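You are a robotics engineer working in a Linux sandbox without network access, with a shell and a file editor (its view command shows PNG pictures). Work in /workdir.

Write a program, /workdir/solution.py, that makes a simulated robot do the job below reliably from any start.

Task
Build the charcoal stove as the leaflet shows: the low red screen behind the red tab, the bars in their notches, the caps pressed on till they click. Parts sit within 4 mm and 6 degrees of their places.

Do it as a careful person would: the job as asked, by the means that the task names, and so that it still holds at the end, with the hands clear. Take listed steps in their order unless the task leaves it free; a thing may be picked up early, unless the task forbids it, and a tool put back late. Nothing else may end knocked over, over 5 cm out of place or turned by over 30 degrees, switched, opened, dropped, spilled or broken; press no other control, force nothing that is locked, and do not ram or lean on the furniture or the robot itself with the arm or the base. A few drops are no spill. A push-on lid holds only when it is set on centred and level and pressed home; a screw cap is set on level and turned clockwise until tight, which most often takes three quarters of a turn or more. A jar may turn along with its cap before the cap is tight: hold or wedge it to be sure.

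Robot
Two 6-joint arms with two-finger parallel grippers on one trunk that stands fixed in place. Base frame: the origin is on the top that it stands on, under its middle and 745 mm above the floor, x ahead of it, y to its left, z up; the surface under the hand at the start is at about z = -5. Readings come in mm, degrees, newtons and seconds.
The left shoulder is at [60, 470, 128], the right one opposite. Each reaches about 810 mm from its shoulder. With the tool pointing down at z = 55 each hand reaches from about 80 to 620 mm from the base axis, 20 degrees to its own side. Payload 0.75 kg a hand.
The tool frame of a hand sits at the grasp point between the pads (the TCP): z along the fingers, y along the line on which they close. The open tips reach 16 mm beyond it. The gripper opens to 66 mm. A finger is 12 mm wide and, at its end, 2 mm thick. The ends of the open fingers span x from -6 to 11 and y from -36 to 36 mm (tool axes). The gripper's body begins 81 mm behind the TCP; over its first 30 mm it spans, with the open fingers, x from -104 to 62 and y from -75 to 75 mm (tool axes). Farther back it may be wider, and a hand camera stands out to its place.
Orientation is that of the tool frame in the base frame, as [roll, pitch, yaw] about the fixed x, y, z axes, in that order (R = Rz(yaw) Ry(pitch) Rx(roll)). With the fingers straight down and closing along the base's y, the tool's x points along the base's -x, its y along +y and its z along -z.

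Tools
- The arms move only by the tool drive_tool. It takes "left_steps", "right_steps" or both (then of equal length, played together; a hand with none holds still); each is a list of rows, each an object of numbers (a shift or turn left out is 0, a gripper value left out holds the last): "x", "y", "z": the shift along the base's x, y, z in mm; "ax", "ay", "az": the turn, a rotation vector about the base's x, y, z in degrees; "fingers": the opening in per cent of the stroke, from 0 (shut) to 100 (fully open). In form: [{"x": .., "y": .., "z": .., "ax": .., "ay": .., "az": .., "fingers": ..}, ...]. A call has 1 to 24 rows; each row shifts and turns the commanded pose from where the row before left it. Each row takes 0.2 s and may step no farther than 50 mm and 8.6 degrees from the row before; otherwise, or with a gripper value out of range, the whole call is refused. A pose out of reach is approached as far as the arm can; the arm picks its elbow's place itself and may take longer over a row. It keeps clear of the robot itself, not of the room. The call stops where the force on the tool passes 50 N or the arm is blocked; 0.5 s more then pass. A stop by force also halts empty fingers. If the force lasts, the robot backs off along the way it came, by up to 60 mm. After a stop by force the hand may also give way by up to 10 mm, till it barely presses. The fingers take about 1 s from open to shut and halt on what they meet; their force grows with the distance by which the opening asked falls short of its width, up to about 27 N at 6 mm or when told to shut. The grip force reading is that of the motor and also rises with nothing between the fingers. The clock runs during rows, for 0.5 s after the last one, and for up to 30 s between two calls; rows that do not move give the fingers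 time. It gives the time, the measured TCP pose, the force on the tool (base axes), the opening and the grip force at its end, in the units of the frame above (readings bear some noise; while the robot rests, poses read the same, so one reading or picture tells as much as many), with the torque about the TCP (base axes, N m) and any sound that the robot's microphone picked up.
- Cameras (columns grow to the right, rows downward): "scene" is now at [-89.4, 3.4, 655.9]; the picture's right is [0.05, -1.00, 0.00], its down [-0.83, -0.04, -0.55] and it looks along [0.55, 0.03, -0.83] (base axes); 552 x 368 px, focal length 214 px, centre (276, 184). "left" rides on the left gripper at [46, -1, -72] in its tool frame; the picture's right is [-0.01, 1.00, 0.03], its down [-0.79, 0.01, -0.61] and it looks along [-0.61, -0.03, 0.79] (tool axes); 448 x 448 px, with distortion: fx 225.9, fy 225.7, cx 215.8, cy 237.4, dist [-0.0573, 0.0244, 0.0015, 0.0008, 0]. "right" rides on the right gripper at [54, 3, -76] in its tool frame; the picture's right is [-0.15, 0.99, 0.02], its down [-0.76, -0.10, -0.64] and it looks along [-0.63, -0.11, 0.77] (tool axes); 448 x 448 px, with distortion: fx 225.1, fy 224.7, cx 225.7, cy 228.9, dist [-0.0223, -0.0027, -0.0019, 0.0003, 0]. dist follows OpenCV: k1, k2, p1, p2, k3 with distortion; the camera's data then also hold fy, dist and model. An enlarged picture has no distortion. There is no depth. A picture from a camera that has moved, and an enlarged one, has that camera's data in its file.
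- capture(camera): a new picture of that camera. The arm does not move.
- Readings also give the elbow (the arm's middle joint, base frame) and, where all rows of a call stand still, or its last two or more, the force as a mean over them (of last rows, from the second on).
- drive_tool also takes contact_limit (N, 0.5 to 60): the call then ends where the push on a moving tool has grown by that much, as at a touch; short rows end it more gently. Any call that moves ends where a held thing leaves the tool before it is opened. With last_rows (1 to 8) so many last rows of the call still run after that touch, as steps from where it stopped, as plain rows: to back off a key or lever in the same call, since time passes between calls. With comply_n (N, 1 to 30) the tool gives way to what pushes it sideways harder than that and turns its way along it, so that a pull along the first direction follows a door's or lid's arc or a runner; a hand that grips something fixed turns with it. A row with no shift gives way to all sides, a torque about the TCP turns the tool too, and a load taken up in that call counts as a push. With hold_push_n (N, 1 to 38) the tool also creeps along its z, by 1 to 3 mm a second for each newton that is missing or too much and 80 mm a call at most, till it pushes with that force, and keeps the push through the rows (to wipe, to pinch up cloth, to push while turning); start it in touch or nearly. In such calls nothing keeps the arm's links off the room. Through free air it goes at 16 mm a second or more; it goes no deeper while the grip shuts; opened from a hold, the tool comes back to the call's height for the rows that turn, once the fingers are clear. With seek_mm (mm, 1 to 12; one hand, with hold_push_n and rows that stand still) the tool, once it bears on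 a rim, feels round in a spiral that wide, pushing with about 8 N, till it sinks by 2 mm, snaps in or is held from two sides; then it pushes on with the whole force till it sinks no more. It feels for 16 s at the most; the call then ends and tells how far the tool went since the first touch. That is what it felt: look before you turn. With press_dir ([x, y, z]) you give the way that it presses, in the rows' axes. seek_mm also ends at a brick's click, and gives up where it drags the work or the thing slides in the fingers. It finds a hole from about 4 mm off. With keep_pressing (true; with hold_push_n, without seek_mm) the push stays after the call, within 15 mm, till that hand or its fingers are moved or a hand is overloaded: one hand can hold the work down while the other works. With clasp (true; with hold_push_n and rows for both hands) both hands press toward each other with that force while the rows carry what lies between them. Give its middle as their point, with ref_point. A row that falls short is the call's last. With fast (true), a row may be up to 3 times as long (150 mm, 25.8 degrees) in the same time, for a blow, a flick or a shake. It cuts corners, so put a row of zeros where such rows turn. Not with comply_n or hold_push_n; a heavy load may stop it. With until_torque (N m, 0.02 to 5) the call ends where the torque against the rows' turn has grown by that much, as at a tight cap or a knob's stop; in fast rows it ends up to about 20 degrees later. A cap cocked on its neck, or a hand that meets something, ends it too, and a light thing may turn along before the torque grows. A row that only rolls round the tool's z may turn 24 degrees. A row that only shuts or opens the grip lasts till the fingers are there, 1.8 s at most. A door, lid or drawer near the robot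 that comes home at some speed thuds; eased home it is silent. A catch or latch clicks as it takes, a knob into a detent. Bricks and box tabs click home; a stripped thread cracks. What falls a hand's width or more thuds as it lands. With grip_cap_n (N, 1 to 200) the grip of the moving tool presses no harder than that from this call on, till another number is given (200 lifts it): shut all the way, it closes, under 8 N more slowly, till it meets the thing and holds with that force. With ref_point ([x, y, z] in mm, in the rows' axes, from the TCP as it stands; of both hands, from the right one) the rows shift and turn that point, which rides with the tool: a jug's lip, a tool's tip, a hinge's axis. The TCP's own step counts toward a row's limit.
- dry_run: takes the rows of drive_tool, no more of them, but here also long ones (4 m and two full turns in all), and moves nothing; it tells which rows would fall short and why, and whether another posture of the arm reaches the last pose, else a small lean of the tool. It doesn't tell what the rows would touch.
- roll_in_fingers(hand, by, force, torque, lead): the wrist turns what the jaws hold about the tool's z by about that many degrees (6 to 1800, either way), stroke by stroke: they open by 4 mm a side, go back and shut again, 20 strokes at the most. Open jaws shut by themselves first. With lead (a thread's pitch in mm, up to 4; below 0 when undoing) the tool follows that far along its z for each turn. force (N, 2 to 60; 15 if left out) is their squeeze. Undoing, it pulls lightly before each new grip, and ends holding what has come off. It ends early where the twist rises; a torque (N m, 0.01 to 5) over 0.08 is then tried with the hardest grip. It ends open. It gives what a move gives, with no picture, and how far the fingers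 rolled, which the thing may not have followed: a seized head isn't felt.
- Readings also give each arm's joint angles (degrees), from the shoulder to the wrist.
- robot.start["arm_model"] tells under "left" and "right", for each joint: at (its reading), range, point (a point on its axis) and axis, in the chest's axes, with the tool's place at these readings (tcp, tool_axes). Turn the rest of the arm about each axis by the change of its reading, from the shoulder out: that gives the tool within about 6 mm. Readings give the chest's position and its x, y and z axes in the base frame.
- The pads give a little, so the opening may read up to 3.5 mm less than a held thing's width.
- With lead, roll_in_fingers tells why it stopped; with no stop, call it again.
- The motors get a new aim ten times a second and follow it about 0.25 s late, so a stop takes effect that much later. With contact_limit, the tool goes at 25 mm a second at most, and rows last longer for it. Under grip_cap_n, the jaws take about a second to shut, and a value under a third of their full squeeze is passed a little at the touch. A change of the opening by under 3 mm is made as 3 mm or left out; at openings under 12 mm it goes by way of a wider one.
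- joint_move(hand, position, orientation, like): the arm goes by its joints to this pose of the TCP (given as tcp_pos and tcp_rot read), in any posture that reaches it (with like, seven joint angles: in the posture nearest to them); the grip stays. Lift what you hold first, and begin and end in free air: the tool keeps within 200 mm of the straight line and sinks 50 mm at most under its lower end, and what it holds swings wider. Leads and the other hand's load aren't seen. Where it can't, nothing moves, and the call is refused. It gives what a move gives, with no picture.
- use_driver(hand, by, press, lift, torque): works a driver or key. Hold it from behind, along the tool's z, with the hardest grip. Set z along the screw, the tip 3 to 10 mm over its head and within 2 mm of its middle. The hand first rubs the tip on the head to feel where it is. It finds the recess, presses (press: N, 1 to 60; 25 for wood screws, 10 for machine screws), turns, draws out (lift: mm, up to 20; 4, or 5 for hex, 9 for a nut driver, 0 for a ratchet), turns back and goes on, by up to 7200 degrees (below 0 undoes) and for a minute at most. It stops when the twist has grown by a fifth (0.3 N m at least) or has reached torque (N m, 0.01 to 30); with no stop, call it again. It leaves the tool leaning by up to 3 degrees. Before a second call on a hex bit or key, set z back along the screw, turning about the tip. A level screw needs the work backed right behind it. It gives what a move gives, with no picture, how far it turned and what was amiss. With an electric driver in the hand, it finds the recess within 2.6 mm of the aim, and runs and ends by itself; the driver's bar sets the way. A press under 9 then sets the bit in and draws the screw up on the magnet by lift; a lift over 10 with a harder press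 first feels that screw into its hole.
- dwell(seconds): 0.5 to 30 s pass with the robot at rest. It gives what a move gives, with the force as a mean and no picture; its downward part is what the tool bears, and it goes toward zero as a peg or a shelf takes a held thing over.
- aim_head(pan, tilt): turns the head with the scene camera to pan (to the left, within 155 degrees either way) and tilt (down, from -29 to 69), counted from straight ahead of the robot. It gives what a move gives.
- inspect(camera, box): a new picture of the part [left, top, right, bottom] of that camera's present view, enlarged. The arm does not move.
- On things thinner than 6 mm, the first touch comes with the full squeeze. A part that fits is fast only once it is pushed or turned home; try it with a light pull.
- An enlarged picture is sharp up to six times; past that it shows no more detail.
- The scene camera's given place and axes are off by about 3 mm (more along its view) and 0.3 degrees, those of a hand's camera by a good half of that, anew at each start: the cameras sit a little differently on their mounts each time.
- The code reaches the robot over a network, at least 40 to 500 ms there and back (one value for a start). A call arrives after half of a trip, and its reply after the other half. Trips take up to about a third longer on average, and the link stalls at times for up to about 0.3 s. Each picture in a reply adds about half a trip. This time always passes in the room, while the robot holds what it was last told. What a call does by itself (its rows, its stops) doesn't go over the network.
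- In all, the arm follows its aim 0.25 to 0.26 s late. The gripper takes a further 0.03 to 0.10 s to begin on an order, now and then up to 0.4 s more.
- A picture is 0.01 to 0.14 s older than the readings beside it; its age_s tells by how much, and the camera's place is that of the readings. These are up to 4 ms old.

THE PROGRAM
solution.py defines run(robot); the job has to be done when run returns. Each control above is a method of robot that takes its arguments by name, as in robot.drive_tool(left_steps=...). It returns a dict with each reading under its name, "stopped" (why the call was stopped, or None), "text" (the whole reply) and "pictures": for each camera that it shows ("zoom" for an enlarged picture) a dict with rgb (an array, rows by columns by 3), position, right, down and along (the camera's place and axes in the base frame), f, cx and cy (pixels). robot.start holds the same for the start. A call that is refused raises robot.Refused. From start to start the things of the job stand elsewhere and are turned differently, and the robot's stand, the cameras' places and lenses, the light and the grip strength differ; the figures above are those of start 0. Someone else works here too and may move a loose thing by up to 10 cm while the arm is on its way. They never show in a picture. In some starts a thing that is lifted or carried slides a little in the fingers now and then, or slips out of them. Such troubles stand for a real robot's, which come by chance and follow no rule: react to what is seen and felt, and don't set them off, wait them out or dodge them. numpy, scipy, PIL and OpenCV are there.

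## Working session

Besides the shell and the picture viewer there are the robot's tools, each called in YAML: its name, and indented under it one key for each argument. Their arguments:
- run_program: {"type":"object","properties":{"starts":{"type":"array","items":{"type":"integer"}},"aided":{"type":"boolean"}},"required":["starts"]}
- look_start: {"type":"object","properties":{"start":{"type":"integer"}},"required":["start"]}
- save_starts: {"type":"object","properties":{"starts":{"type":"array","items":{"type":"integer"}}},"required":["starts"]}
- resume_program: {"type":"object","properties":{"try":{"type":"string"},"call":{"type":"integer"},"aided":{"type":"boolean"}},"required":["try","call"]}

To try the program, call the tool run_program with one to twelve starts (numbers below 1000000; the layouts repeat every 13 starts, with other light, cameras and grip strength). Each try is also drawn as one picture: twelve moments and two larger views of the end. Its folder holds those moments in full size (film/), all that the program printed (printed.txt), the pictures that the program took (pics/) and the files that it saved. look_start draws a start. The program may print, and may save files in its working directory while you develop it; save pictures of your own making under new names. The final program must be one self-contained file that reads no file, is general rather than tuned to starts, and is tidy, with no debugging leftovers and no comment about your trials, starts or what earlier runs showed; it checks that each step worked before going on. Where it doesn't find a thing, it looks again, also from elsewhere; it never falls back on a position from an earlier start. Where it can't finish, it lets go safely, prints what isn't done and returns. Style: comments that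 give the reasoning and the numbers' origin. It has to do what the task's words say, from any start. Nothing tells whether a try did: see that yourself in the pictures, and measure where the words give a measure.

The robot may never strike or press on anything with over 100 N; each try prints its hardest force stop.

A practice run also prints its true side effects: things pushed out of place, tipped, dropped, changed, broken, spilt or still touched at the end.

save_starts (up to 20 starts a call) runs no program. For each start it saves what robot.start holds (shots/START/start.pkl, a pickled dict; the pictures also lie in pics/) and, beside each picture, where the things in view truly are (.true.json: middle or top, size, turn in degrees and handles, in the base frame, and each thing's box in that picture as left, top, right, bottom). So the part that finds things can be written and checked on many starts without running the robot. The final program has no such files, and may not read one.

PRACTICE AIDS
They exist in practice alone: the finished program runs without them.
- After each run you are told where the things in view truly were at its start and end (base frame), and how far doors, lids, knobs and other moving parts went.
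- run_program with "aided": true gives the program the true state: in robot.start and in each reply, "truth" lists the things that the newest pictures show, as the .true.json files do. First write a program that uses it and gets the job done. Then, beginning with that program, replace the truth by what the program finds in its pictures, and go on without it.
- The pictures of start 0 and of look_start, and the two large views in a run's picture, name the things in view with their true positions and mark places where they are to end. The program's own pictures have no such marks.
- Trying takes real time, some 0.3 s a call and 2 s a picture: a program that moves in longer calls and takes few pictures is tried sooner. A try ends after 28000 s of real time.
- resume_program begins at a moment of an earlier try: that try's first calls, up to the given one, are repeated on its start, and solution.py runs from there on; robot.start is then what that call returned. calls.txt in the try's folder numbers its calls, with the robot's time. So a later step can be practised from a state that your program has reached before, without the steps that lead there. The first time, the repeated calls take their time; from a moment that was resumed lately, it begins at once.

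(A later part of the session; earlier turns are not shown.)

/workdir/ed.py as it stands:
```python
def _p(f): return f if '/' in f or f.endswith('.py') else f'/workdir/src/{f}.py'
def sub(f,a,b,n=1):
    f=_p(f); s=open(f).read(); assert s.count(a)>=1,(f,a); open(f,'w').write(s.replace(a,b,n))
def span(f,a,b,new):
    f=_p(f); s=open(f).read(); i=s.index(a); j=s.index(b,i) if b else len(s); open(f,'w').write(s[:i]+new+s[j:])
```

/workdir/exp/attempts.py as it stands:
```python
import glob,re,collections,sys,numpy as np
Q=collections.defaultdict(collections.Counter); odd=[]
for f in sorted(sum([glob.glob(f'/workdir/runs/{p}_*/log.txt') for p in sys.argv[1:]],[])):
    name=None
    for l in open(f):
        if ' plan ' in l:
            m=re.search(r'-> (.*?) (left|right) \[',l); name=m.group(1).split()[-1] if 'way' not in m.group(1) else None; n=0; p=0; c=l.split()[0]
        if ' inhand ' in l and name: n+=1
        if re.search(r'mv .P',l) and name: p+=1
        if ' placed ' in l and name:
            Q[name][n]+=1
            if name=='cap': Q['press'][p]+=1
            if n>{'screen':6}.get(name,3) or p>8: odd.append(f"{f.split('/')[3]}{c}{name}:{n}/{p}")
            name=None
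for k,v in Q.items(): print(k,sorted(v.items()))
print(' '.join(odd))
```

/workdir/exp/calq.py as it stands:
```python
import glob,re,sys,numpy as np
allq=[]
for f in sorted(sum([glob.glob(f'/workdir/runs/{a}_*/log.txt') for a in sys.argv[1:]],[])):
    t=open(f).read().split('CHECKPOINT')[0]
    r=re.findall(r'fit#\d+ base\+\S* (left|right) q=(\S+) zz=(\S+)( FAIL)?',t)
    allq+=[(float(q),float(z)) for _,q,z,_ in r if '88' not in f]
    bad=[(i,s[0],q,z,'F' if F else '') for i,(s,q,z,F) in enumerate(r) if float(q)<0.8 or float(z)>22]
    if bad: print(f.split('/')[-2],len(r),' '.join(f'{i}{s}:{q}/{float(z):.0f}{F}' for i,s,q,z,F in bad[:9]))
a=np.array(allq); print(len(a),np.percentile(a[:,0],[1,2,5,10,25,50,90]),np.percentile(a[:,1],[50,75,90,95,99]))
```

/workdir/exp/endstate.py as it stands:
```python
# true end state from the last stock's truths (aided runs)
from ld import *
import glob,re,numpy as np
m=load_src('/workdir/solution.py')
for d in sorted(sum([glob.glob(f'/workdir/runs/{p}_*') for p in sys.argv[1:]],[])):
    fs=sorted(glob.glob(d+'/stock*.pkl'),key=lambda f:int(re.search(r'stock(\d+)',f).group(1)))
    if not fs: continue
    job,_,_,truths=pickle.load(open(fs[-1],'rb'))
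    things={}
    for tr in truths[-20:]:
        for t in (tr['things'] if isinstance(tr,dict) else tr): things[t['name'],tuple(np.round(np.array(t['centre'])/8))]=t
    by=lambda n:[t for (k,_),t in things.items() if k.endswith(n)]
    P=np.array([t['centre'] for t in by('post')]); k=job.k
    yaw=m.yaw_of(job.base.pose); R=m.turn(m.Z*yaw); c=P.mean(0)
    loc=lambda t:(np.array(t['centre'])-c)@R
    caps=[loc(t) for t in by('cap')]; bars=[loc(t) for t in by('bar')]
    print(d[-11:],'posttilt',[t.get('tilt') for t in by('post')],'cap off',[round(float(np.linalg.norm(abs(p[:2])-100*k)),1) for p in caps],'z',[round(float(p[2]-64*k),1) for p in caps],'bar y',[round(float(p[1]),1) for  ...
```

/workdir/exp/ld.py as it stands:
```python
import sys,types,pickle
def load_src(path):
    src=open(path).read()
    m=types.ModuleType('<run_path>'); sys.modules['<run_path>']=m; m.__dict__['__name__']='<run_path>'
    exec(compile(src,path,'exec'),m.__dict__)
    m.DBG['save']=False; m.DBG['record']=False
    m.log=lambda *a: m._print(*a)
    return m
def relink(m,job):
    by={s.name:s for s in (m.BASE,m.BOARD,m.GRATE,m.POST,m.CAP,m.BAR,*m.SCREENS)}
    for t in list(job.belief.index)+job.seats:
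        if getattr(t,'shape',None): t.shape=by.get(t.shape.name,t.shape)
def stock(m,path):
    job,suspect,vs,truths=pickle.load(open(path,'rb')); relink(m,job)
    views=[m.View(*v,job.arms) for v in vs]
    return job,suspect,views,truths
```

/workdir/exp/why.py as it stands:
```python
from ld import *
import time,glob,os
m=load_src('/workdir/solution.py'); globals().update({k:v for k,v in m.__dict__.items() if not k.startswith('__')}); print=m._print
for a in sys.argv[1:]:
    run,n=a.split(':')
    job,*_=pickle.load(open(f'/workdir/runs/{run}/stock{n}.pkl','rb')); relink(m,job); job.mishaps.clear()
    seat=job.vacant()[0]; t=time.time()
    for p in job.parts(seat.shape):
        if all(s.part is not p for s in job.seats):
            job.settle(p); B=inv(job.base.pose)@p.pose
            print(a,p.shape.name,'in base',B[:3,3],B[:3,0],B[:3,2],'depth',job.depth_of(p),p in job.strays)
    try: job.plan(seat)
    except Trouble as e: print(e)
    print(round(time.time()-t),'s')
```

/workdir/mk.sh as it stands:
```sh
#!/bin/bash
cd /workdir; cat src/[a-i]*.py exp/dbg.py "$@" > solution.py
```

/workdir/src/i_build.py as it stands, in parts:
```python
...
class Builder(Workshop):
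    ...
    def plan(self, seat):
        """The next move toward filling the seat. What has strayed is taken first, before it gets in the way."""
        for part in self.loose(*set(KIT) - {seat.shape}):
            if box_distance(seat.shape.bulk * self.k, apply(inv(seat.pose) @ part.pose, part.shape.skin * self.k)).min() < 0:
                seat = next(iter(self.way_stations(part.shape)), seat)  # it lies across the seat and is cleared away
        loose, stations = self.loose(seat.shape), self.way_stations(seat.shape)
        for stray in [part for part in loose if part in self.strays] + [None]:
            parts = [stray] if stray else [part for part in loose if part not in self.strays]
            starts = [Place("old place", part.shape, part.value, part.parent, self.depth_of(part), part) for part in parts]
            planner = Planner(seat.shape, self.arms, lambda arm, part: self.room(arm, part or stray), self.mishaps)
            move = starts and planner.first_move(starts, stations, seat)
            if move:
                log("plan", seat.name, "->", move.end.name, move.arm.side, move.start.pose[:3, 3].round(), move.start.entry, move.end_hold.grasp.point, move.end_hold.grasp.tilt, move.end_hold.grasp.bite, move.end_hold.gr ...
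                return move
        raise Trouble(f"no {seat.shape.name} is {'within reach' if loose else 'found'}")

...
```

```bash
cd /workdir && sed -n 66,100p src/b_shapes.py; grep -n "PRINT\|INJECT\|hunted\|plan" runs/030_start92/log.txt | awk -F'[][]' '$2>560' | cut -c1-200 | head -30
```

```text
class Shape:
    """A part's model. The origin is the middle of its underside, x runs along it.

    Its paint tells, by colour, some spots that show that colour from above.
    Its heft is its weight as a share of a hand's, as the arms' sag shows it.
    """

    def __init__(self, name, boxes, paint, edges=None, bulk=None, symmetry=2, heft=0.25, topples=()):
        self.name, self.boxes, self.paint, self.symmetry, self.heft = name, np.array(boxes), paint, symmetry, heft
        self.rests = [turn(rotation) for rotation in (0 * X, *topples)]  # the ways in which it can lie
        e = np.vstack(edges or [box_edges(b) for b in boxes])
        for a, b in ((1, -1), (-1, 1)):  # where two boxes lie flush there is no edge
            e = e[box_distance(self.boxes, e[:, :3] + 0.05 * (a * e[:, 6:9] + b * e[:, 9:12])) > 0]
        # Shuffled, so that any leading share of the points covers the whole shape.
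        e = np.random.default_rng(0).permutation(e)
        self.points, self.tangents = e[:, :3], e[:, 3:6]
        self.normals, self.outline_only = (e[:, 6:9], e[:, 9:12]), e[:, 12] > 0
        self.bounds = np.array([self.points.min(0), self.points.max(0)])
        self.bulk = np.array(bulk or [self.bounds])  # what a hand must keep clear of
        self.skin = np.vstack([skin(corners(b), 12) for b in self.bulk])

    def surface(self):
        return np.random.default_rng(0).permutation(np.vstack([skin(corners(b), 2.5) for b in self.boxes]))

    def exposed(self):
        """The edge points that often show, and that the shape itself seldom hides."""
        votes = np.zeros(len(self.points))
        for eye in 600 * unit(np.random.default_rng(0).normal(size=(40, 3))):
            i = self.facing(eye)
            votes[i] += np.where(blocked(self.boxes, self.points[i], eye, -0.05), -3, 1)
        return np.flatnonzero(votes > 7)

    def facing(self, eye, among=None):
533:[581] plan back bar -> back bar left [150. 90. -7.] 0 [0. 0. 6.] 0 0.29
543:[594] INJECT bar 10 [349.7 81.6 175.8]
545:[597] PRINT Setback: injected drop
576:[623] hunted bar [303.8 120.9 28.9] [-0. 0. 1.] est-true [-2.2 6.9 -1.] yaw 0.4 tilt 0.0/180
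577:[623] plan left notched screen -> left notched screen left [346. 204. 40.] 100 [0. 0. 73.] 12 0.04
614:[662] PRINT Setback: the notched screen does not sit right
643:[687] hunted notched screen [345.8 202.3 39.7] [0.1 0. 1.] est-true [-3.3 1.5 -0.2] yaw 0.5 tilt 3.5/4
644:[687] plan left notched screen -> left notched screen left [346. 202. 40.] 102 [0. 0. 73.] 0 0.1
684:[730] PRINT Setback: the notched screen does not sit right
713:[756] hunted notched screen [345.8 202.5 39.7] [0.1 0. 1.] est-true [-3.3 1.8 -0.2] yaw 0.4 tilt 3.4/4
714:[756] plan left notched screen -> left notched screen left [346. 203. 40.] 102 [0. 0. 73.] 22 0.45
752:[796] PRINT Setback: the notched screen does not sit right
783:[821] hunted notched screen [346. 202.4 39.7] [0.1 0. 1.] est-true [-3.1 1.5 -0.2] yaw 0.5 tilt 3.4/3
784:[821] plan left notched screen -> left notched screen left [346. 202. 40.] 100 [0. 0. 73.] 12 0.54
822:[861] PRINT Giving up: the notched screen does not sit right
824:[863] PRINT Not done: left notched screen, back bar, middle bar, front bar, back left cap, back right cap, front left cap, front right cap
```

```bash
cd /workdir && cat > /tmp/e4.py <<'EOF'
from ed import *
sub('i_build','''part.shape.skin * self.k)).min() < 0:
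                seat = next''','''part.shape.surface * self.k)).min() < 0.3:
                seat = next''')
EOF
PYTHONPATH=. python3 /tmp/e4.py && ./mk.sh && cd exp && OMP_NUM_THREADS=1 timeout 550 python3 why.py 030_start92:684; df -h /workdir | tail -1
```

```text
030_start92:684 notched screen in base [ -0.3 101.6  28.5] [ 1.   0.  -0.1] [0.1 0.  1. ] depth 100 False
plan way station -> way station left [304. 121.  29.] 2 [0. 0. 6.] 0 5 14 1.706993905151057
1 s
/dev/vda        252G   43G   40G  52% /
```

run_program:
  starts: [94,95,96,97,98,99,100,101,102,103,104,105]
  aided: true

```text
start 94: the program ran to its end; ended at 1852 s after 891 calls; force stops 0; side effects: none; picture: runs/031_start94/film.png
truly, at the start (base frame, mm): coal grate middle [278.0, 310.0, 14.0], turned 100.0 degrees; coal grate middle [253.0, 511.0, 14.0], turned -13.0 degrees; low screen middle [447.0, 458.0, 32.0], turned 90.0 degrees; notched screen middle [567.0, 457.0, 55.0], turned -90.0 degrees; notched screen middle [485.0, 458.0, 55.0], turned -90.0 degrees; tall screen middle [526.0, 457.0, 55.0], turned -90.0 degrees; grooved post middle [482.0, -81.0, 70.0], turned -173.0 degrees; grooved post middle [488.0, -144.0, 70.0], turned -85.0 degrees; grooved post middle [494.0, -207.0, 70.0], turned 0.0 degrees; grooved post middle [500.0, -270.0, 70.0], turned 96.0 degrees; pot bar middle [248.0, -173.0, 19.0], turned 102.0 degrees; pot bar middle [299.0, -205.0, 19.0], turned 103.0 degrees; pot bar middle [346.0, -180.0, 19.0], turned 92.0 degrees; post cap middle [413.0, -76.0, 13.0], turned -43.0 degrees; post cap middle [414.0, -143.0, 13.0], turned -141.0 degrees; post cap middle [417.0, -230.0, 13.0], turned -54.0 degrees
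truly, at the end (base frame, mm): coal grate middle [354.0, 155.0, 32.0], turned 92.0 degrees; coal grate middle [356.0, 69.0, 32.0], turned -88.0 degrees; low screen middle [253.0, 108.0, 61.0], turned 92.0 degrees; notched screen middle [352.0, 214.0, 84.0], turned -178.0 degrees; notched screen middle [357.0, 8.0, 84.0], turned 2.0 degrees; tall screen middle [457.0, 115.0, 84.0], turned -88.0 degrees; grooved post middle [255.0, 6.0, 78.0], turned -88.0 degrees; grooved post middle [249.0, 210.0, 78.0], turned 2.0 degrees; grooved post middle [460.0, 12.0, 78.0], turned -88.0 degrees; grooved post middle [454.0, 217.0, 78.0], turned -178.0 degrees; pot bar middle [355.0, 112.0, 129.0], turned 92.0 degrees; pot bar middle [405.0, 114.0, 129.0], turned 92.0 degrees; pot bar middle [304.0, 110.0, 129.0], turned 92.0 degrees; post cap middle [460.0, 12.0, 143.0], turned -72.0 degrees; post cap middle [454.0, 217.0, 143.0], turned 89.0 degrees; post cap middle [255.0, 6.0, 143.0], turned -22.0 degrees
Setback: the grate is not where it was
The stove is built.

start 95: the program ran to its end; ended at 1348 s after 785 calls; force stops 0; side effects: none; picture: runs/031_start95/film.png
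truly, at the start (base frame, mm): coal grate middle [360.0, 498.0, 20.0], turned -177.0 degrees; coal grate middle [231.0, 622.0, 20.0], turned 100.0 degrees; low screen middle [474.0, 578.0, 39.0], turned 71.0 degrees; notched screen middle [511.0, 565.0, 63.0], turned -109.0 degrees; notched screen middle [592.0, 538.0, 63.0], turned -109.0 degrees; tall screen middle [552.0, 552.0, 63.0], turned -109.0 degrees; grooved post middle [461.0, 28.0, 78.0], turned 86.0 degrees; grooved post middle [457.0, -38.0, 78.0], turned -179.0 degrees; grooved post middle [453.0, -104.0, 78.0], turned 86.0 degrees; grooved post middle [449.0, -170.0, 78.0], turned 86.0 degrees; pot bar middle [201.0, -55.0, 25.0], turned 86.0 degrees; pot bar middle [251.0, -44.0, 25.0], turned -91.0 degrees; pot bar middle [289.0, -75.0, 25.0], turned 89.0 degrees; post cap middle [387.0, 9.0, 19.0], turned 31.0 degrees; post cap middle [352.0, -43.0, 19.0], turned -141.0 degrees; post cap middle [361.0, -118.0, 19.0], turned 79.0 degrees
truly, at the end (base frame, mm): coal grate middle [370.0, 286.0, 39.0], turned 89.0 degrees; coal grate middle [367.0, 195.0, 39.0], turned 89.0 degrees; low screen middle [261.0, 241.0, 69.0], turned -91.0 degrees; notched screen middle [365.0, 133.0, 93.0], turned -1.0 degrees; notched screen middle [369.0, 346.0, 93.0], turned -1.0 degrees; tall screen middle [475.0, 240.0, 93.0], turned 89.0 degrees; grooved post middle [473.0, 132.0, 87.0], turned 179.0 degrees; grooved post middle [259.0, 135.0, 87.0], turned 179.0 degrees; grooved post middle [262.0, 349.0, 87.0], turned 179.0 degrees; grooved post middle [476.0, 346.0, 87.0], turned -1.0 degrees; pot bar middle [421.0, 241.0, 139.0], turned 89.0 degrees; pot bar middle [368.0, 241.0, 139.0], turned -91.0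 degrees; pot bar middle [314.0, 239.0, 139.0], turned 89.0 degrees; post cap middle [476.0, 346.0, 154.0], turned 60.0 degrees; post cap middle [473.0, 132.0, 154.0], turned -111.0 degrees; post cap middle [262.0, 349.0, 154.0], turned 149.0 degrees
The stove is built.

start 96: the program ran to its end; ended at 1694 s after 1030 calls; force stops 0; side effects: none; picture: runs/031_start96/film.png
truly, at the start (base frame, mm): coal grate middle [67.0, 190.0, 18.0], turned -96.0 degrees; coal grate middle [179.0, 331.0, 18.0], turned 90.0 degrees; low screen middle [457.0, 431.0, 36.0], turned 89.0 degrees; notched screen middle [494.0, 430.0, 58.0], turned -91.0 degrees; notched screen middle [534.0, 429.0, 58.0], turned -91.0 degrees; tall screen middle [574.0, 428.0, 58.0], turned -91.0 degrees; grooved post middle [511.0, -82.0, 73.0], turned 102.0 degrees; grooved post middle [524.0, -142.0, 73.0], turned 102.0 degrees; grooved post middle [536.0, -203.0, 73.0], turned 102.0 degrees; grooved post middle [549.0, -264.0, 73.0], turned 102.0 degrees; pot bar middle [300.0, -196.0, 23.0], turned 106.0 degrees; pot bar middle [340.0, -196.0, 23.0], turned 101.0 degrees; pot bar middle [390.0, -208.0, 23.0], turned 97.0 degrees; post cap middle [434.0, -103.0, 17.0], turned 70.0 degrees; post cap middle [425.0, -140.0, 17.0], turned 102.0 degrees; post cap middle [442.0, -229.0, 17.0], turned 63.0 degrees
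truly, at the end (base frame, mm): coal grate middle [374.0, 55.0, 36.0], turned -85.0 degrees; coal grate middle [368.0, 138.0, 36.0], turned 95.0 degrees; low screen middle [272.0, 87.0, 64.0], turned 95.0 degrees; notched screen middle [381.0, -3.0, 86.0], turned -175.0 degrees; notched screen middle [363.0, 196.0, 86.0], turned -175.0 degrees; tall screen middle [471.0, 105.0, 86.0], turned -85.0 degrees; grooved post middle [281.0, -12.0, 81.0], turned -175.0 degrees; grooved post middle [480.0, 6.0, 81.0], turned 95.0 degrees; grooved post middle [263.0, 187.0, 81.0], turned -175.0 degrees; grooved post middle [462.0, 205.0, 81.0], turned -85.0 degrees; pot bar middle [421.0, 101.0, 130.0], turned 95.0 degrees; pot bar middle [372.0, 96.0, 130.0], turned 95.0 degrees; pot bar middle [321.0, 93.0, 130.0], turned 95.0 degrees; post cap middle [480.0, 6.0, 144.0], turned 24.0 degrees; post cap middle [263.0, 187.0, 144.0], turned 158.0 degrees; post cap middle [462.0, 205.0, 144.0], turned 42.0 degrees
Setback: stopped in row 21 (right hand): the held thing left the tool; the commanded pose is now the measured one
Setback: stopped in row 6 (right hand): the held thing left the tool; the commanded pose is now the measured one
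Trying again: the cap does not go in
Setback: stopped in row 5 (right hand): the held thing left the tool; the commanded pose is now the measured one
The stove is built.

start 97: the program ran to its end; ended at 1443 s after 912 calls; force stops 0; side effects: none; picture: runs/031_start97/film.png
truly, at the start (base frame, mm): coal grate middle [320.0, 417.0, 12.0], turned -101.0 degrees; coal grate middle [333.0, 572.0, 12.0], turned 100.0 degrees; low screen middle [511.0, 494.0, 30.0], turned 79.0 degrees; notched screen middle [549.0, 487.0, 53.0], turned -101.0 degrees; notched screen middle [629.0, 471.0, 53.0], turned -101.0 degrees; tall screen middle [589.0, 479.0, 53.0], turned -101.0 degrees; grooved post middle [423.0, -47.0, 68.0], turned 82.0 degrees; grooved post middle [414.0, -110.0, 68.0], turned 82.0 degrees; grooved post middle [405.0, -173.0, 68.0], turned 82.0 degrees; grooved post middle [396.0, -236.0, 68.0], turned 82.0 degrees; pot bar middle [168.0, -106.0, 17.0], turned -98.0 degrees; pot bar middle [219.0, -93.0, 17.0], turned 79.0 degrees; pot bar middle [266.0, -104.0, 17.0], turned 84.0 degrees; post cap middle [348.0, -47.0, 10.0], turned -56.0 degrees; post cap middle [350.0, -96.0, 10.0], turned 152.0 degrees; post cap middle [333.0, -138.0, 10.0], turned 153.0 degrees
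truly, at the end (base frame, mm): coal grate middle [384.0, 203.0, 30.0], turned -97.0 degrees; coal grate middle [373.0, 119.0, 30.0], turned 83.0 degrees; low screen middle [277.0, 175.0, 59.0], turned -97.0 degrees; notched screen middle [366.0, 59.0, 82.0], turned -7.0 degrees; notched screen middle [392.0, 263.0, 82.0], turned -7.0 degrees; tall screen middle [481.0, 148.0, 82.0], turned 83.0 degrees; grooved post middle [264.0, 73.0, 76.0], turned 83.0 degrees; grooved post middle [467.0, 46.0, 76.0], turned -7.0 degrees; grooved post middle [290.0, 276.0, 76.0], turned 173.0 degrees; grooved post middle [493.0, 250.0, 76.0], turned 83.0 degrees; pot bar middle [430.0, 155.0, 126.0], turned -97.0 degrees; pot bar middle [379.0, 161.0, 126.0], turned 83.0 degrees; pot bar middle [328.0, 168.0, 126.0], turned 83.0 degrees; post cap middle [264.0, 73.0, 141.0], turned -23.0 degrees; post cap middle [467.0, 46.0, 141.0], turned 155.0 degrees; post cap middle [493.0, 250.0, 141.0], turned 126.0 degrees
Setback: the bar is not where it was
The stove is built.

start 98: the program ran to its end; ended at 1531 s after 849 calls; force stops 0; side effects: none; picture: runs/031_start98/film.png
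truly, at the start (base frame, mm): coal grate middle [13.0, 282.0, 10.0], turned -101.0 degrees; coal grate middle [229.0, 321.0, 10.0], turned -5.0 degrees; low screen middle [332.0, 487.0, 29.0], turned 72.0 degrees; notched screen middle [368.0, 475.0, 52.0], turned -108.0 degrees; notched screen middle [446.0, 449.0, 52.0], turned -108.0 degrees; tall screen middle [407.0, 462.0, 52.0], turned -108.0 degrees; grooved post middle [431.0, -114.0, 66.0], turned 5.0 degrees; grooved post middle [442.0, -176.0, 66.0], turned 100.0 degrees; grooved post middle [453.0, -239.0, 66.0], turned 105.0 degrees; grooved post middle [465.0, -301.0, 66.0], turned 100.0 degrees; pot bar middle [208.0, -251.0, 15.0], turned 100.0 degrees; pot bar middle [257.0, -254.0, 15.0], turned 100.0 degrees; pot bar middle [299.0, -235.0, 15.0], turned 100.0 degrees; post cap middle [363.0, -141.0, 9.0], turned 93.0 degrees; post cap middle [349.0, -196.0, 9.0], turned -152.0 degrees; post cap middle [353.0, -286.0, 9.0], turned -80.0 degrees
truly, at the end (base frame, mm): coal grate middle [305.0, 50.0, 29.0], turned 105.0 degrees; coal grate middle [281.0, 132.0, 29.0], turned 106.0 degrees; low screen middle [195.0, 65.0, 57.0], turned -75.0 degrees; notched screen middle [321.0, -7.0, 80.0], turned 15.0 degrees; notched screen middle [266.0, 190.0, 80.0], turned -165.0 degrees; tall screen middle [393.0, 118.0, 80.0], turned -75.0 degrees; grooved post middle [222.0, -35.0, 75.0], turned 106.0 degrees; grooved post middle [365.0, 216.0, 75.0], turned 106.0 degrees; grooved post middle [420.0, 19.0, 75.0], turned 105.0 degrees; grooved post middle [167.0, 162.0, 75.0], turned -75.0 degrees; pot bar middle [342.0, 105.0, 125.0], turned -75.0 degrees; pot bar middle [294.0, 92.0, 125.0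], turned -74.0 degrees; pot bar middle [245.0, 77.0, 125.0], turned -74.0 degrees; post cap middle [365.0, 216.0, 139.0], turned -12.0 degrees; post cap middle [420.0, 19.0, 139.0], turned 123.0 degrees; post cap middle [167.0, 162.0, 139.0], turned -105.0 degrees
Setback: the fingers do not get round the cap
The stove is built.

start 99: the program ran to its end; ended at 1403 s after 846 calls; force stops 0; side effects: none; picture: runs/031_start99/film.png
truly, at the start (base frame, mm): coal grate middle [310.0, 285.0, 18.0], turned -86.0 degrees; coal grate middle [279.0, 465.0, 18.0], turned -21.0 degrees; low screen middle [463.0, 395.0, 37.0], turned 106.0 degrees; notched screen middle [500.0, 406.0, 60.0], turned -74.0 degrees; notched screen middle [579.0, 429.0, 60.0], turned -74.0 degrees; tall screen middle [540.0, 418.0, 60.0], turned -74.0 degrees; grooved post middle [442.0, -118.0, 75.0], turned 92.0 degrees; grooved post middle [444.0, -182.0, 75.0], turned 92.0 degrees; grooved post middle [446.0, -246.0, 75.0], turned 176.0 degrees; grooved post middle [447.0, -310.0, 75.0], turned 96.0 degrees; pot bar middle [194.0, -244.0, 23.0], turned 96.0 degrees; pot bar middle [240.0, -230.0, 23.0], turned 97.0 degrees; pot bar middle [287.0, -234.0, 23.0], turned 97.0 degrees; post cap middle [380.0, -121.0, 17.0], turned 145.0 degrees; post cap middle [357.0, -160.0, 17.0], turned 103.0 degrees; post cap middle [358.0, -223.0, 17.0], turned 19.0 degrees
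truly, at the end (base frame, mm): coal grate middle [363.0, 56.0, 37.0], turned -89.0 degrees; coal grate middle [361.0, 142.0, 37.0], turned -88.0 degrees; low screen middle [258.0, 96.0, 66.0], turned 92.0 degrees; notched screen middle [364.0, -5.0, 89.0], turned -179.0 degrees; notched screen middle [358.0, 203.0, 89.0], turned -179.0 degrees; tall screen middle [465.0, 101.0, 89.0], turned -88.0 degrees; grooved post middle [260.0, -7.0, 83.0], turned 91.0 degrees; grooved post middle [462.0, 205.0, 83.0], turned 92.0 degrees; grooved post middle [255.0, 200.0, 83.0], turned -88.0 degrees; grooved post middle [467.0, -2.0, 83.0], turned 2.0 degrees; pot bar middle [413.0, 100.0, 134.0], turned 92.0 degrees; pot bar middle [309.0, 97.0, 134.0], turned 92.0 degrees; pot bar middle [362.0, 99.0, 134.0], turned 92.0 degrees; post cap middle [467.0, -2.0, 149.0], turned 55.0 degrees; post cap middle [462.0, 205.0, 149.0], turned -76.0 degrees; post cap middle [260.0, -7.0, 149.0], turned 60.0 degrees
The stove is built.

start 100: the program ran to its end; ended at 1497 s after 896 calls; force stops 0; side effects: none; picture: runs/031_start100/film.png
truly, at the start (base frame, mm): coal grate middle [336.0, 225.0, 11.0], turned -99.0 degrees; coal grate middle [317.0, 418.0, 11.0], turned 5.0 degrees; low screen middle [468.0, 354.0, 29.0], turned 78.0 degrees; notched screen middle [506.0, 347.0, 52.0], turned -102.0 degrees; notched screen middle [586.0, 330.0, 52.0], turned -102.0 degrees; tall screen middle [546.0, 338.0, 52.0], turned -102.0 degrees; grooved post middle [462.0, -197.0, 67.0], turned 86.0 degrees; grooved post middle [458.0, -261.0, 67.0], turned 2.0 degrees; grooved post middle [455.0, -324.0, 67.0], turned 90.0 degrees; grooved post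 middle [451.0, -387.0, 67.0], turned 87.0 degrees; pot bar middle [224.0, -281.0, 16.0], turned 88.0 degrees; pot bar middle [275.0, -280.0, 16.0], turned 95.0 degrees; pot bar middle [311.0, -292.0, 16.0], turned 99.0 degrees; post cap middle [381.0, -198.0, 10.0], turned 176.0 degrees; post cap middle [394.0, -249.0, 10.0], turned -134.0 degrees; post cap middle [370.0, -313.0, 10.0], turned 174.0 degrees
truly, at the end (base frame, mm): coal grate middle [370.0, 65.0, 29.0], turned -91.0 degrees; coal grate middle [370.0, -21.0, 29.0], turned 89.0 degrees; low screen middle [268.0, 24.0, 58.0], turned 90.0 degrees; notched screen middle [368.0, -79.0, 81.0], turned 179.0 degrees; notched screen middle [370.0, 124.0, 81.0], turned 0.0 degrees; tall screen middle [472.0, 22.0, 81.0], turned -90.0 degrees; grooved post middle [266.0, -79.0, 76.0], turned 89.0 degrees; grooved post middle [473.0, 124.0, 76.0], turned 89.0 degrees; grooved post middle [268.0, 126.0, 76.0], turned 179.0 degrees; grooved post middle [471.0, -81.0, 76.0], turned 89.0 degrees; pot bar middle [420.0, 22.0, 126.0], turned -90.0 degrees; pot bar middle [319.0, 23.0, 126.0], turned 89.0 degrees; pot bar middle [369.0, 23.0, 126.0], turned -91.0 degrees; post cap middle [471.0, -81.0, 140.0], turned -164.0 degrees; post cap middle [473.0, 124.0, 140.0], turned -61.0 degrees; post cap middle [268.0, 126.0, 140.0], turned -13.0 degrees
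Setback: stopped in row 5 (right hand): the held thing left the tool; the commanded pose is now the measured one
Setback: stopped in row 9 (right hand): the held thing left the tool; the commanded pose is now the measured one
The stove is built.

start 101: the program ran to its end; ended at 1514 s after 911 calls; force stops 0; side effects: none; picture: runs/031_start101/film.png
truly, at the start (base frame, mm): coal grate middle [252.0, 383.0, 18.0], turned -116.0 degrees; coal grate middle [268.0, 533.0, 18.0], turned 165.0 degrees; low screen middle [442.0, 507.0, 35.0], turned -101.0 degrees; notched screen middle [553.0, 495.0, 56.0], turned -101.0 degrees; notched screen middle [515.0, 502.0, 56.0], turned -101.0 degrees; tall screen middle [478.0, 509.0, 56.0], turned -101.0 degrees; grooved post middle [470.0, -46.0, 70.0], turned 93.0 degrees; grooved post middle [473.0, -105.0, 70.0], turned -87.0 degrees; grooved post middle [476.0, -164.0, 70.0], turned 93.0 degrees; grooved post middle [480.0, -223.0, 70.0], turned 93.0 degrees; pot bar middle [253.0, -156.0, 22.0], turned 93.0 degrees; pot bar middle [290.0, -145.0, 22.0], turned 93.0 degrees; pot bar middle [337.0, -156.0, 22.0], turned 100.0 degrees; post cap middle [426.0, -66.0, 17.0], turned -54.0 degrees; post cap middle [386.0, -116.0, 17.0], turned -148.0 degrees; post cap middle [395.0, -185.0, 17.0], turned 138.0 degrees
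truly, at the end (base frame, mm): coal grate middle [372.0, 215.0, 35.0], turned -90.0 degrees; coal grate middle [372.0, 136.0, 35.0], turned 90.0 degrees; low screen middle [277.0, 176.0, 62.0], turned 90.0 degrees; notched screen middle [372.0, 80.0, 83.0], turned -180.0 degrees; notched screen middle [372.0, 272.0, 83.0], turned 0.0 degrees; tall screen middle [466.0, 175.0, 83.0], turned 90.0 degrees; grooved post middle [276.0, 79.0, 78.0], turned 180.0 degrees; grooved post middle [276.0, 271.0, 78.0], turned -89.0 degrees; grooved post middle [467.0, 80.0, 78.0], turned -90.0 degrees; grooved post middle [467.0, 271.0, 78.0], turned 179.0 degrees; pot bar middle [419.0, 177.0, 125.0], turned 90.0 degrees; pot bar middle [372.0, 176.0, 125.0], turned 90.0 degrees; pot bar middle [324.0, 176.0, 125.0], turned 90.0 degrees; post cap middle [276.0, 79.0, 138.0], turned -24.0 degrees; post cap middle [467.0, 271.0, 138.0], turned 121.0 degrees; post cap middle [467.0, 80.0, 138.0], turned 178.0 degrees
Setback: the bar is not where it was
The stove is built.

start 102: the program ran to its end; ended at 1461 s after 857 calls; force stops 0; side effects: none; picture: runs/031_start102/film.png
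truly, at the start (base frame, mm): coal grate middle [108.0, 200.0, 13.0], turned 1.0 degrees; coal grate middle [280.0, 338.0, 13.0], turned 111.0 degrees; low screen middle [472.0, 376.0, 32.0], turned 101.0 degrees; notched screen middle [510.0, 384.0, 55.0], turned -79.0 degrees; notched screen middle [550.0, 392.0, 55.0], turned -79.0 degrees; tall screen middle [591.0, 400.0, 55.0], turned -79.0 degrees; grooved post middle [448.0, -118.0, 70.0], turned 98.0 degrees; grooved post middle [456.0, -182.0, 70.0], turned 9.0 degrees; grooved post middle [465.0, -245.0, 70.0], turned -175.0 degrees; grooved post middle [474.0, -309.0, 70.0], turned 98.0 degrees; pot bar middle [231.0, -238.0, 19.0], turned 100.0 degrees; pot bar middle [260.0, -227.0, 19.0], turned 99.0 degrees; pot bar middle [318.0, -237.0, 19.0], turned 112.0 degrees; post cap middle [378.0, -119.0, 12.0], turned -128.0 degrees; post cap middle [360.0, -211.0, 12.0], turned 26.0 degrees; post cap middle [376.0, -255.0, 12.0], turned -51.0 degrees
truly, at the end (base frame, mm): coal grate middle [338.0, 129.0, 32.0], turned 90.0 degrees; coal grate middle [340.0, 43.0, 32.0], turned 91.0 degrees; low screen middle [237.0, 85.0, 61.0], turned 91.0 degrees; notched screen middle [338.0, 190.0, 84.0], turned 1.0 degrees; notched screen middle [341.0, -18.0, 84.0], turned 0.0 degrees; tall screen middle [442.0, 88.0, 84.0], turned -89.0 degrees; grooved post middle [237.0, -19.0, 79.0], turned -180.0 degrees; grooved post middle [235.0, 188.0, 79.0], turned 1.0 degrees; grooved post middle [444.0, -16.0, 79.0], turned -179.0 degrees; grooved post middle [442.0, 191.0, 79.0], turned -179.0 degrees; pot bar middle [288.0, 87.0, 129.0], turned -89.0 degrees; pot bar middle [391.0, 87.0, 129.0], turned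 91.0 degrees; pot bar middle [340.0, 86.0, 129.0], turned 91.0 degrees; post cap middle [237.0, -19.0, 144.0], turned -77.0 degrees; post cap middle [442.0, 191.0, 144.0], turned -42.0 degrees; post cap middle [444.0, -16.0, 144.0], turned 48.0 degrees
Setback: stopped in row 5 (left hand): the held thing left the tool; the commanded pose is now the measured one
The stove is built.

start 103: the program ran to its end; ended at 1519 s after 987 calls; force stops 0; side effects: none; picture: runs/031_start103/film.png
truly, at the start (base frame, mm): coal grate middle [258.0, 300.0, 17.0], turned 73.0 degrees; coal grate middle [266.0, 456.0, 17.0], turned -152.0 degrees; low screen middle [431.0, 461.0, 34.0], turned -97.0 degrees; notched screen middle [466.0, 457.0, 55.0], turned -97.0 degrees; notched screen middle [503.0, 452.0, 55.0], turned -97.0 degrees; tall screen middle [540.0, 447.0, 55.0], turned -97.0 degrees; grooved post middle [436.0, -95.0, 69.0], turned -93.0 degrees; grooved post middle [433.0, -153.0, 69.0], turned 87.0 degrees; grooved post middle [429.0, -211.0, 69.0], turned 87.0 degrees; grooved post middle [426.0, -269.0, 69.0], turned 91.0 degrees; pot bar middle [208.0, -170.0, 22.0], turned 87.0 degrees; pot bar middle [256.0, -176.0, 22.0], turned 80.0 degrees; pot bar middle [299.0, -160.0, 22.0], turned -95.0 degrees; post cap middle [363.0, -91.0, 16.0], turned 59.0 degrees; post cap middle [377.0, -132.0, 16.0], turned -105.0 degrees; post cap middle [356.0, -193.0, 16.0], turned -47.0 degrees
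truly, at the end (base frame, mm): coal grate middle [385.0, 55.0, 34.0], turned 83.0 degrees; coal grate middle [395.0, 131.0, 34.0], turned -97.0 degrees; low screen middle [298.0, 106.0, 60.0], turned 83.0 degrees; notched screen middle [403.0, 187.0, 81.0], turned 173.0 degrees; notched screen middle [378.0, 0.0, 81.0], turned -7.0 degrees; tall screen middle [484.0, 81.0, 81.0], turned -97.0 degrees; grooved post middle [472.0, -12.0, 76.0], turned -7.0 degrees; grooved post middle [308.0, 198.0, 76.0], turned -98.0 degrees; grooved post middle [285.0, 12.0, 76.0], turned 83.0 degrees; grooved post middle [495.0, 175.0, 76.0], turned 83.0 degrees; pot bar middle [437.0, 87.0, 122.0], turned 83.0 degrees; pot bar middle [390.0, 93.0, 122.0], turned 83.0 degrees; pot bar middle [344.0, 98.0, 122.0], turned -97.0 degrees; post cap middle [472.0, -12.0, 135.0], turned 83.0 degrees; post cap middle [495.0, 175.0, 135.0], turned 28.0 degrees; post cap middle [308.0, 198.0, 135.0], turned 1.0 degrees
Setback: stopped in row 7 (right hand): the held thing left the tool; the commanded pose is now the measured one
Setback: the fingers do not get round the cap
Setback: the fingers do not get round the cap
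Trying again: the cap does not go in
The stove is built.

start 104: the program ran to its end; ended at 1452 s after 825 calls; force stops 0; side effects: none; picture: runs/031_start104/film.png
truly, at the start (base frame, mm): coal grate middle [310.0, 311.0, 15.0], turned 82.0 degrees; coal grate middle [321.0, 451.0, 15.0], turned 56.0 degrees; low screen middle [478.0, 376.0, 34.0], turned 86.0 degrees; notched screen middle [516.0, 374.0, 57.0], turned -94.0 degrees; notched screen middle [600.0, 367.0, 57.0], turned -94.0 degrees; tall screen middle [558.0, 370.0, 57.0], turned -94.0 degrees; grooved post middle [388.0, -165.0, 72.0], turned 81.0 degrees; grooved post middle [377.0, -229.0, 72.0], turned 81.0 degrees; grooved post middle [367.0, -293.0, 72.0], turned 81.0 degrees; grooved post middle [357.0, -357.0, 72.0], turned -6.0 degrees; pot bar middle [127.0, -221.0, 20.0], turned 81.0 degrees; pot bar middle [170.0, -224.0, 20.0], turned 76.0 degrees; pot bar middle [225.0, -231.0, 20.0], turned 80.0 degrees; post cap middle [313.0, -172.0, 14.0], turned -133.0 degrees; post cap middle [295.0, -235.0, 14.0], turned -114.0 degrees; post cap middle [297.0, -282.0, 14.0], turned 138.0 degrees
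truly, at the end (base frame, mm): coal grate middle [350.0, 40.0, 34.0], turned 88.0 degrees; coal grate middle [353.0, 128.0, 34.0], turned 88.0 degrees; low screen middle [247.0, 88.0, 63.0], turned 88.0 degrees; notched screen middle [347.0, -20.0, 87.0], turned -2.0 degrees; notched screen middle [354.0, 189.0, 87.0], turned 178.0 degrees; tall screen middle [456.0, 81.0, 87.0], turned -92.0 degrees; grooved post middle [243.0, -17.0, 81.0], turned 88.0 degrees; grooved post middle [452.0, -24.0, 81.0], turned -2.0 degrees; grooved post middle [251.0, 192.0, 81.0], turned -2.0 degrees; grooved post middle [459.0, 185.0, 81.0], turned 88.0 degrees; pot bar middle [351.0, 84.0, 132.0], turned -92.0 degrees; pot bar middle [299.0, 86.0, 132.0], turned -92.0 degrees; pot bar middle [402.0, 82.0, 132.0], turned 88.0 degrees; post cap middle [459.0, 185.0, 147.0], turned 74.0 degrees; post cap middle [452.0, -24.0, 147.0], turned 154.0 degrees; post cap middle [251.0, 192.0, 147.0], turned 165.0 degrees
The stove is built.

start 105: the program ran to its end; ended at 1306 s after 821 calls; force stops 0; side effects: none; picture: runs/031_start105/film.png
truly, at the start (base frame, mm): coal grate middle [151.0, 332.0, 13.0], turned 96.0 degrees; coal grate middle [280.0, 465.0, 13.0], turned -96.0 degrees; low screen middle [433.0, 465.0, 31.0], turned 73.0 degrees; notched screen middle [547.0, 431.0, 54.0], turned -107.0 degrees; notched screen middle [508.0, 442.0, 54.0], turned -107.0 degrees; tall screen middle [469.0, 454.0, 54.0], turned -107.0 degrees; grooved post middle [377.0, -118.0, 69.0], turned 86.0 degrees; grooved post middle [373.0, -181.0, 69.0], turned 85.0 degrees; grooved post middle [369.0, -244.0, 69.0], turned 86.0 degrees; grooved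 post middle [365.0, -307.0, 69.0], turned 86.0 degrees; pot bar middle [130.0, -197.0, 18.0], turned 86.0 degrees; pot bar middle [176.0, -200.0, 18.0], turned 96.0 degrees; pot bar middle [235.0, -197.0, 18.0], turned 90.0 degrees; post cap middle [268.0, -139.0, 12.0], turned 48.0 degrees; post cap middle [299.0, -194.0, 12.0], turned 38.0 degrees; post cap middle [277.0, -243.0, 12.0], turned 47.0 degrees
truly, at the end (base frame, mm): coal grate middle [353.0, 141.0, 31.0], turned 93.0 degrees; coal grate middle [356.0, 57.0, 31.0], turned -87.0 degrees; low screen middle [254.0, 94.0, 60.0], turned -87.0 degrees; notched screen middle [349.0, 201.0, 83.0], turned -177.0 degrees; notched screen middle [360.0, -2.0, 83.0], turned 3.0 degrees; tall screen middle [456.0, 105.0, 83.0], turned -87.0 degrees; grooved post middle [451.0, 206.0, 77.0], turned 93.0 degrees; grooved post middle [248.0, 195.0, 77.0], turned -177.0 degrees; grooved post middle [461.0, 3.0, 77.0], turned 3.0 degrees; grooved post middle [258.0, -8.0, 77.0], turned 93.0 degrees; pot bar middle [406.0, 101.0, 127.0], turned 93.0 degrees; pot bar middle [355.0, 98.0, 127.0], turned 93.0 degrees; pot bar middle [304.0, 96.0, 127.0], turned -87.0 degrees; post cap middle [451.0, 206.0, 141.0], turned -128.0 degrees; post cap middle [461.0, 3.0, 141.0], turned 131.0 degrees; post cap middle [248.0, 195.0, 141.0], turned 78.0 degrees
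The stove is built.
```

```bash
cd /workdir && cp -r src src_v6 && cd exp && python3 endstate.py 031 | cut -c1-220; python3 calq.py 031; python3 attempts.py 031 | cut -c1-200 | tail -20
```

```text
31_start100 posttilt [0, 0, 0, 0] cap off [0.9, 0.9, 0.9] z [-1.3, -1.3, -1.3] bar y [-0.3, 0.3, 0.5]
31_start101 posttilt [0, 0, 0, 0] cap off [1.1, 0.7, 0.8] z [-1.2, -1.2, -1.2] bar y [1.9, 0.8, 0.6]
31_start102 posttilt [0, 0, 0, 0] cap off [0.7, 0.7, 0.1] z [-1.1, -1.1, -1.1] bar y [1.6, 0.4, -0.0]
31_start103 posttilt [0, 0, 0, 0] cap off [1.0, 0.7, 1.0] z [-1.0, -1.0, -1.0] bar y [-0.2, -0.2, -1.1]
31_start104 posttilt [0, 0, 0, 0] cap off [0.2, 0.4, 0.8] z [-0.8, -0.8, -0.8] bar y [-0.0, 0.3, -0.4]
31_start105 posttilt [0, 0, 0, 0] cap off [0.8, 0.5, 0.5] z [-0.9, -0.9, -0.9] bar y [-0.5, -1.0, -0.5]
031_start94 posttilt [0, 0, 0, 0] cap off [0.8, 0.9, 0.4] z [-0.5, -0.5, -0.5] bar y [0.7, 1.5, 0.0]
031_start95 posttilt [0, 0, 0, 0] cap off [0.9, 0.9, 0.9] z [-1.1, -1.1, -1.1] bar y [1.2, 0.5, -2.2]
031_start96 posttilt [0, 0, 0, 0] cap off [0.5, 0.5, 0.5] z [-0.8, -0.8, -0.8] bar y [0.2, -0.5, 0.9]
031_start97 posttilt [0, 0, 0, 0] cap off [0.4, 0.4, 0.7] z [-0.6, -0.6, -0.6] bar y [0.5, -0.2, 0.1]
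031_start98 posttilt [0, 0, 0, 0] cap off [0.1, 1.0, 1.0] z [-1.4, -1.4, -1.4] bar y [1.1, 1.3, -0.2]
031_start99 posttilt [0, 0, 0, 0] cap off [0.2, 0.2, 0.2] z [-0.2, -0.2, -0.2] bar y [-0.3, -0.7, -0.0]
031_start95 64 18l:0.77/6 19l:0.77/6 20l:0.77/6 21l:0.77/6 22l:0.77/6 23l:0.77/6
031_start96 64 60r:0.79/2 61r:0.79/2
031_start97 100 6l:0.79/10 7l:0.79/10 8l:0.79/10F 9l:0.79/10F 10l:0.79/10F 11l:0.79/10F 12l:0.89/30 13l:0.89/30F 14l:0.89/30F
804 [0.7  0.77 0.8  0.84 0.86 0.89 0.94] [ 3.7   6.4   9.5  15.57 19.7 ]
grate [(2, 24)]
post [(2, 46), (3, 1), (4, 1)]
screen [(5, 47), (6, 1)]
bar [(2, 36)]
cap [(1, 1), (2, 42), (5, 1), (6, 2), (10, 1), (11, 1)]
press [(0, 10), (2, 10), (3, 28)]
031_start100[806]cap:6/3 031_start103[824]cap:10/2 031_start104[732]cap:5/2 031_start95[196]post:4/0 031_start96[693]cap:11/0 031_start97[812]cap:6/2
```

```bash
cd /workdir && for s in 98 103 96; do echo == $s; grep -n "PRINT" runs/031_start$s/log.txt | cut -c1-120; done; grep -n "fingers do not get round" -B14 runs/031_start98/log.txt | cut -c1-230
```

```text
== 98
659:[698] PRINT Setback: the fingers do not get round the cap
801:[849] PRINT The stove is built.
== 103
626:[663] PRINT Setback: stopped in row 7 (right hand): the held thing left the tool; the commanded pose is now the meas
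665:[699] PRINT Setback: the fingers do not get round the cap
708:[735] PRINT Setback: the fingers do not get round the cap
856:[882] PRINT Trying again: the cap does not go in
947:[987] PRINT The stove is built.
== 96
527:[529] PRINT Setback: stopped in row 21 (right hand): the held thing left the tool; the commanded pose is now the mea
634:[644] PRINT Setback: stopped in row 6 (right hand): the held thing left the tool; the commanded pose is now the meas
744:[757] PRINT Trying again: the cap does not go in
797:[815] PRINT Setback: stopped in row 5 (right hand): the held thing left the tool; the commanded pose is now the meas
993:[1030] PRINT The stove is built.
645-[684] TEXT ['heard: snap']
646-[684] mv lP8 n=1 [-0.8 0.7 -1.1] err [0.8 -0.7 1.1] [-0. -0.3 -0.1] F [1. -1. 11.] w 13.9
647-[685] mv lP4.0 n=1 [-0.4 0.4 -1.] err [0.4 -0.4 1.] [0.1 -0.2 -0.1] F [-2. 3. 8.] w 13.9
648-[686] mv l n=3 [0. -0. 25.1] err [-0.5 -0.1 -0.7] [0.2 0.3 -0.1] F [-8. 10. -4.] w 13.9
649-[686] plan front left cap -> way station right [352. -287. 1.] 2 [0 0 8] 0 6.2 16 0.22
650-[688] mv l n=24 [-146.8 343.3 196.5] err [0.3 -0.3 -0.5] [-0.3 0.3 0.2] F [4. 1. 4.] w 13.9
651-[690] mv r n=18 [90.6 80.1 -322.1] err [-0.7 2.7 -0.5] [-0.3 -0. 0.2] F [1. 0. 5.] w 65.9
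652-[691] fit#220 cap right q=1.00 zz=1.8
653-[691] seen [-0.3 0.2 0.4 -0. -0. -0.1] est-true [-1.3 -0.7 0.3] yaw -10.1 tilt 0.0/0
654-[693] mv r n=3 [-0.1 -2. -15.] err [0.3 1.5 -0.6] [0.1 -0.3 -0.2] F [2. 1. 3.] w 42.9
655-[694] mv r n=3 [-0.3 -1.5 -19.4] err [0.6 1. 5.6] [0.1 -0.2 -0.2] F [-4. -1. 20.] w 43.7
656-[695] mv r n=3 [-0.6 -1. -5.6] err [-0.2 0.3 5.6] [0.1 0. 0.] F [-4. -1. 24.] w 44.5
657-[696] mv r n=3 [0.2 -0.3 -5.6] err [0.8 -0.6 5.5] [0.1 -0.2 -0.3] F [-2. -1. 26.] w 44.3
658-[698] mv r n=3 [-0.1 -0.1 35.4] err [-1. -1. -3.9] [-0.2 0.4 0.] F [1. 0. -7.] w 42.9
659:[698] PRINT Setback: the fingers do not get round the cap
```

```bash
cd /workdir && sed -n 640,665p runs/031_start103/log.txt | grep -v "stock\|fit#.*FAIL" | cut -c1-200; sed -n 690,708p runs/031_start103/log.txt | grep -v "stock\|fit#.*FAIL"| cut -c1-200;  ls runs/031_start98/dbg | grep 220
```

```text
[686] candidate cap [399.5 -87.7 13.7] [0. 0. -1.] 315 0.81
[686] candidate cap [399.8 -87.8 16.6] [-0.1 -0. 1.] 223 0.97
[686] candidate cap [399.4 -88.5 14.5] [-0.2 -0.7 -0.6] 275 0.64
[686] candidate cap [398.8 -88.6 15.8] [-0.6 -0.7 0.5] 222 0.71
[686] candidate cap [400.3 -87.4 14.2] [0.6 -0. -0.8] 293 0.58
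[686] candidate cap [398.4 -88.4 16.4] [-0.6 -0.6 0.6] 231 0.71
[689] fit#212 cap scene+left+right q=0.98 zz=3.9
[689] candidate cap [399.2 -87.8 16.6] [-0. -0. 1.] 642 0.98
[689] fit#213 cap scene+left+right q=0.79 zz=4.6
[689] candidate cap [399.2 -87.7 14.] [0. 0. -1.] 832 0.79
[689] hunted cap [399.4 -87.7 9.2] [-0. -0. 1.] est-true [1.2 -3.7 0.2] yaw -39.3 tilt 1.3/0
[689] plan back right cap -> back right cap right [399. -88. 9.] 0 [0 0 8] -30 3.7 16 3.93
[691] mv r n=26 [142.9 252.5 -324.9] err [-0.6 -0.7 -0.9] [-0.3 0.1 0.1] F [-11. -8. 1.] w 66.1
[692] fit#214 cap right q=1.00 zz=2.8
[692] seen [-0.8 0.6 -0.1 0.1 -0.8 -0.] est-true [2.2 -4.1 0.1] yaw -39.4 tilt 0.5/0
[694] mv r n=3 [-3.7 7.4 -14.4] err [0.7 0.3 0.9] [0.1 -0. 0.] F [1. 1. 4.] w 39.9
[695] mv r n=3 [-7.5 7.1 -18.2] err [6.3 -4.4 12.4] [1. -0.3 -0.7] F [1. -5. 19.] w 38.1
[696] mv r n=3 [-6.3 4.4 -12.4] err [6.3 -4.3 12.3] [1.1 -0.5 -0.7] F [1. -6. 22.] w 38.1
[697] mv r n=3 [-6.3 4.3 -12.3] err [6.4 -3.9 12.3] [0.7 -0.7 -0.5] F [0. -8. 23.] w 38.1
[699] mv r n=4 [12.1 -14.1 32.] err [-1.8 2. -8.5] [-0.8 0.3 0.] F [-0. 0. -6.] w 39.9
[699] PRINT Setback: the fingers do not get round the cap
[722] candidate cap [400.7 -86.1 16.2] [0.2 0.8 0.6] 193 0.64
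[722] candidate cap [399.7 -88. 16.2] [-0.3 -0.8 0.5] 229 0.77
[722] candidate cap [400.8 -86.9 14.7] [0.7 0. -0.7] 301 0.63
[722] candidate cap [400.3 -86.9 15.3] [0.5 0.8 -0.3] 264 0.61
[725] fit#215 cap scene+left+right q=0.98 zz=0.1
[725] candidate cap [399.8 -87. 16.3] [-0. -0. 1.] 642 0.98
[725] fit#216 cap scene+left+right q=0.81 zz=0.9
[725] candidate cap [399.8 -86.9 13.7] [0. 0. -1.] 832 0.81
[725] hunted cap [399.9 -86.9 8.9] [-0. -0. 1.] est-true [1.8 -3. -0.] yaw -39.1 tilt 0.8/0
[725] plan back right cap -> back right cap right [400. -87. 9.] 2 [0 0 8] -30 3.7 16 4.58
[727] mv r n=26 [141.7 254.4 -322.6] err [0.1 -0.3 -4.2] [-0.3 0.2 -0.5] F [-10. -9. 1.] w 66.1
[728] fit#217 cap right q=0.99 zz=1.1
[728] seen [-0.4 0.3 0. -0. -0.5 0.] est-true [2.4 -3.2 0.] yaw -39.1 tilt 0.4/0
[730] mv r n=3 [-5.2 6.9 -11.1] err [1.1 -0. 0.2] [0.1 -0.2 0.2] F [3. 1. 3.] w 39.9
[731] mv r n=3 [-8. 7.3 -17.5] err [7.8 -5.3 12.2] [0.9 -0.4 -0.5] F [-3. -9. 18.] w 38.5
[732] mv r n=3 [-7.8 5.3 -12.2] err [7.8 -5. 12.2] [0.8 -0.6 -0.9] F [-4. -10. 20.] w 38.1
[733] mv r n=3 [-7.8 5. -12.2] err [7.9 -4.8 12.2] [0.8 -0.6 -0.8] F [2. -5. 22.] w 38.1
[735] mv r n=4 [12.2 -14.1 31.8] err [-1.5 1.5 -6.5] [-0.6 0.1 0.1] F [0. -0. -8.] w 39.9
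[735] PRINT Setback: the fingers do not get round the cap
220.jpg
```

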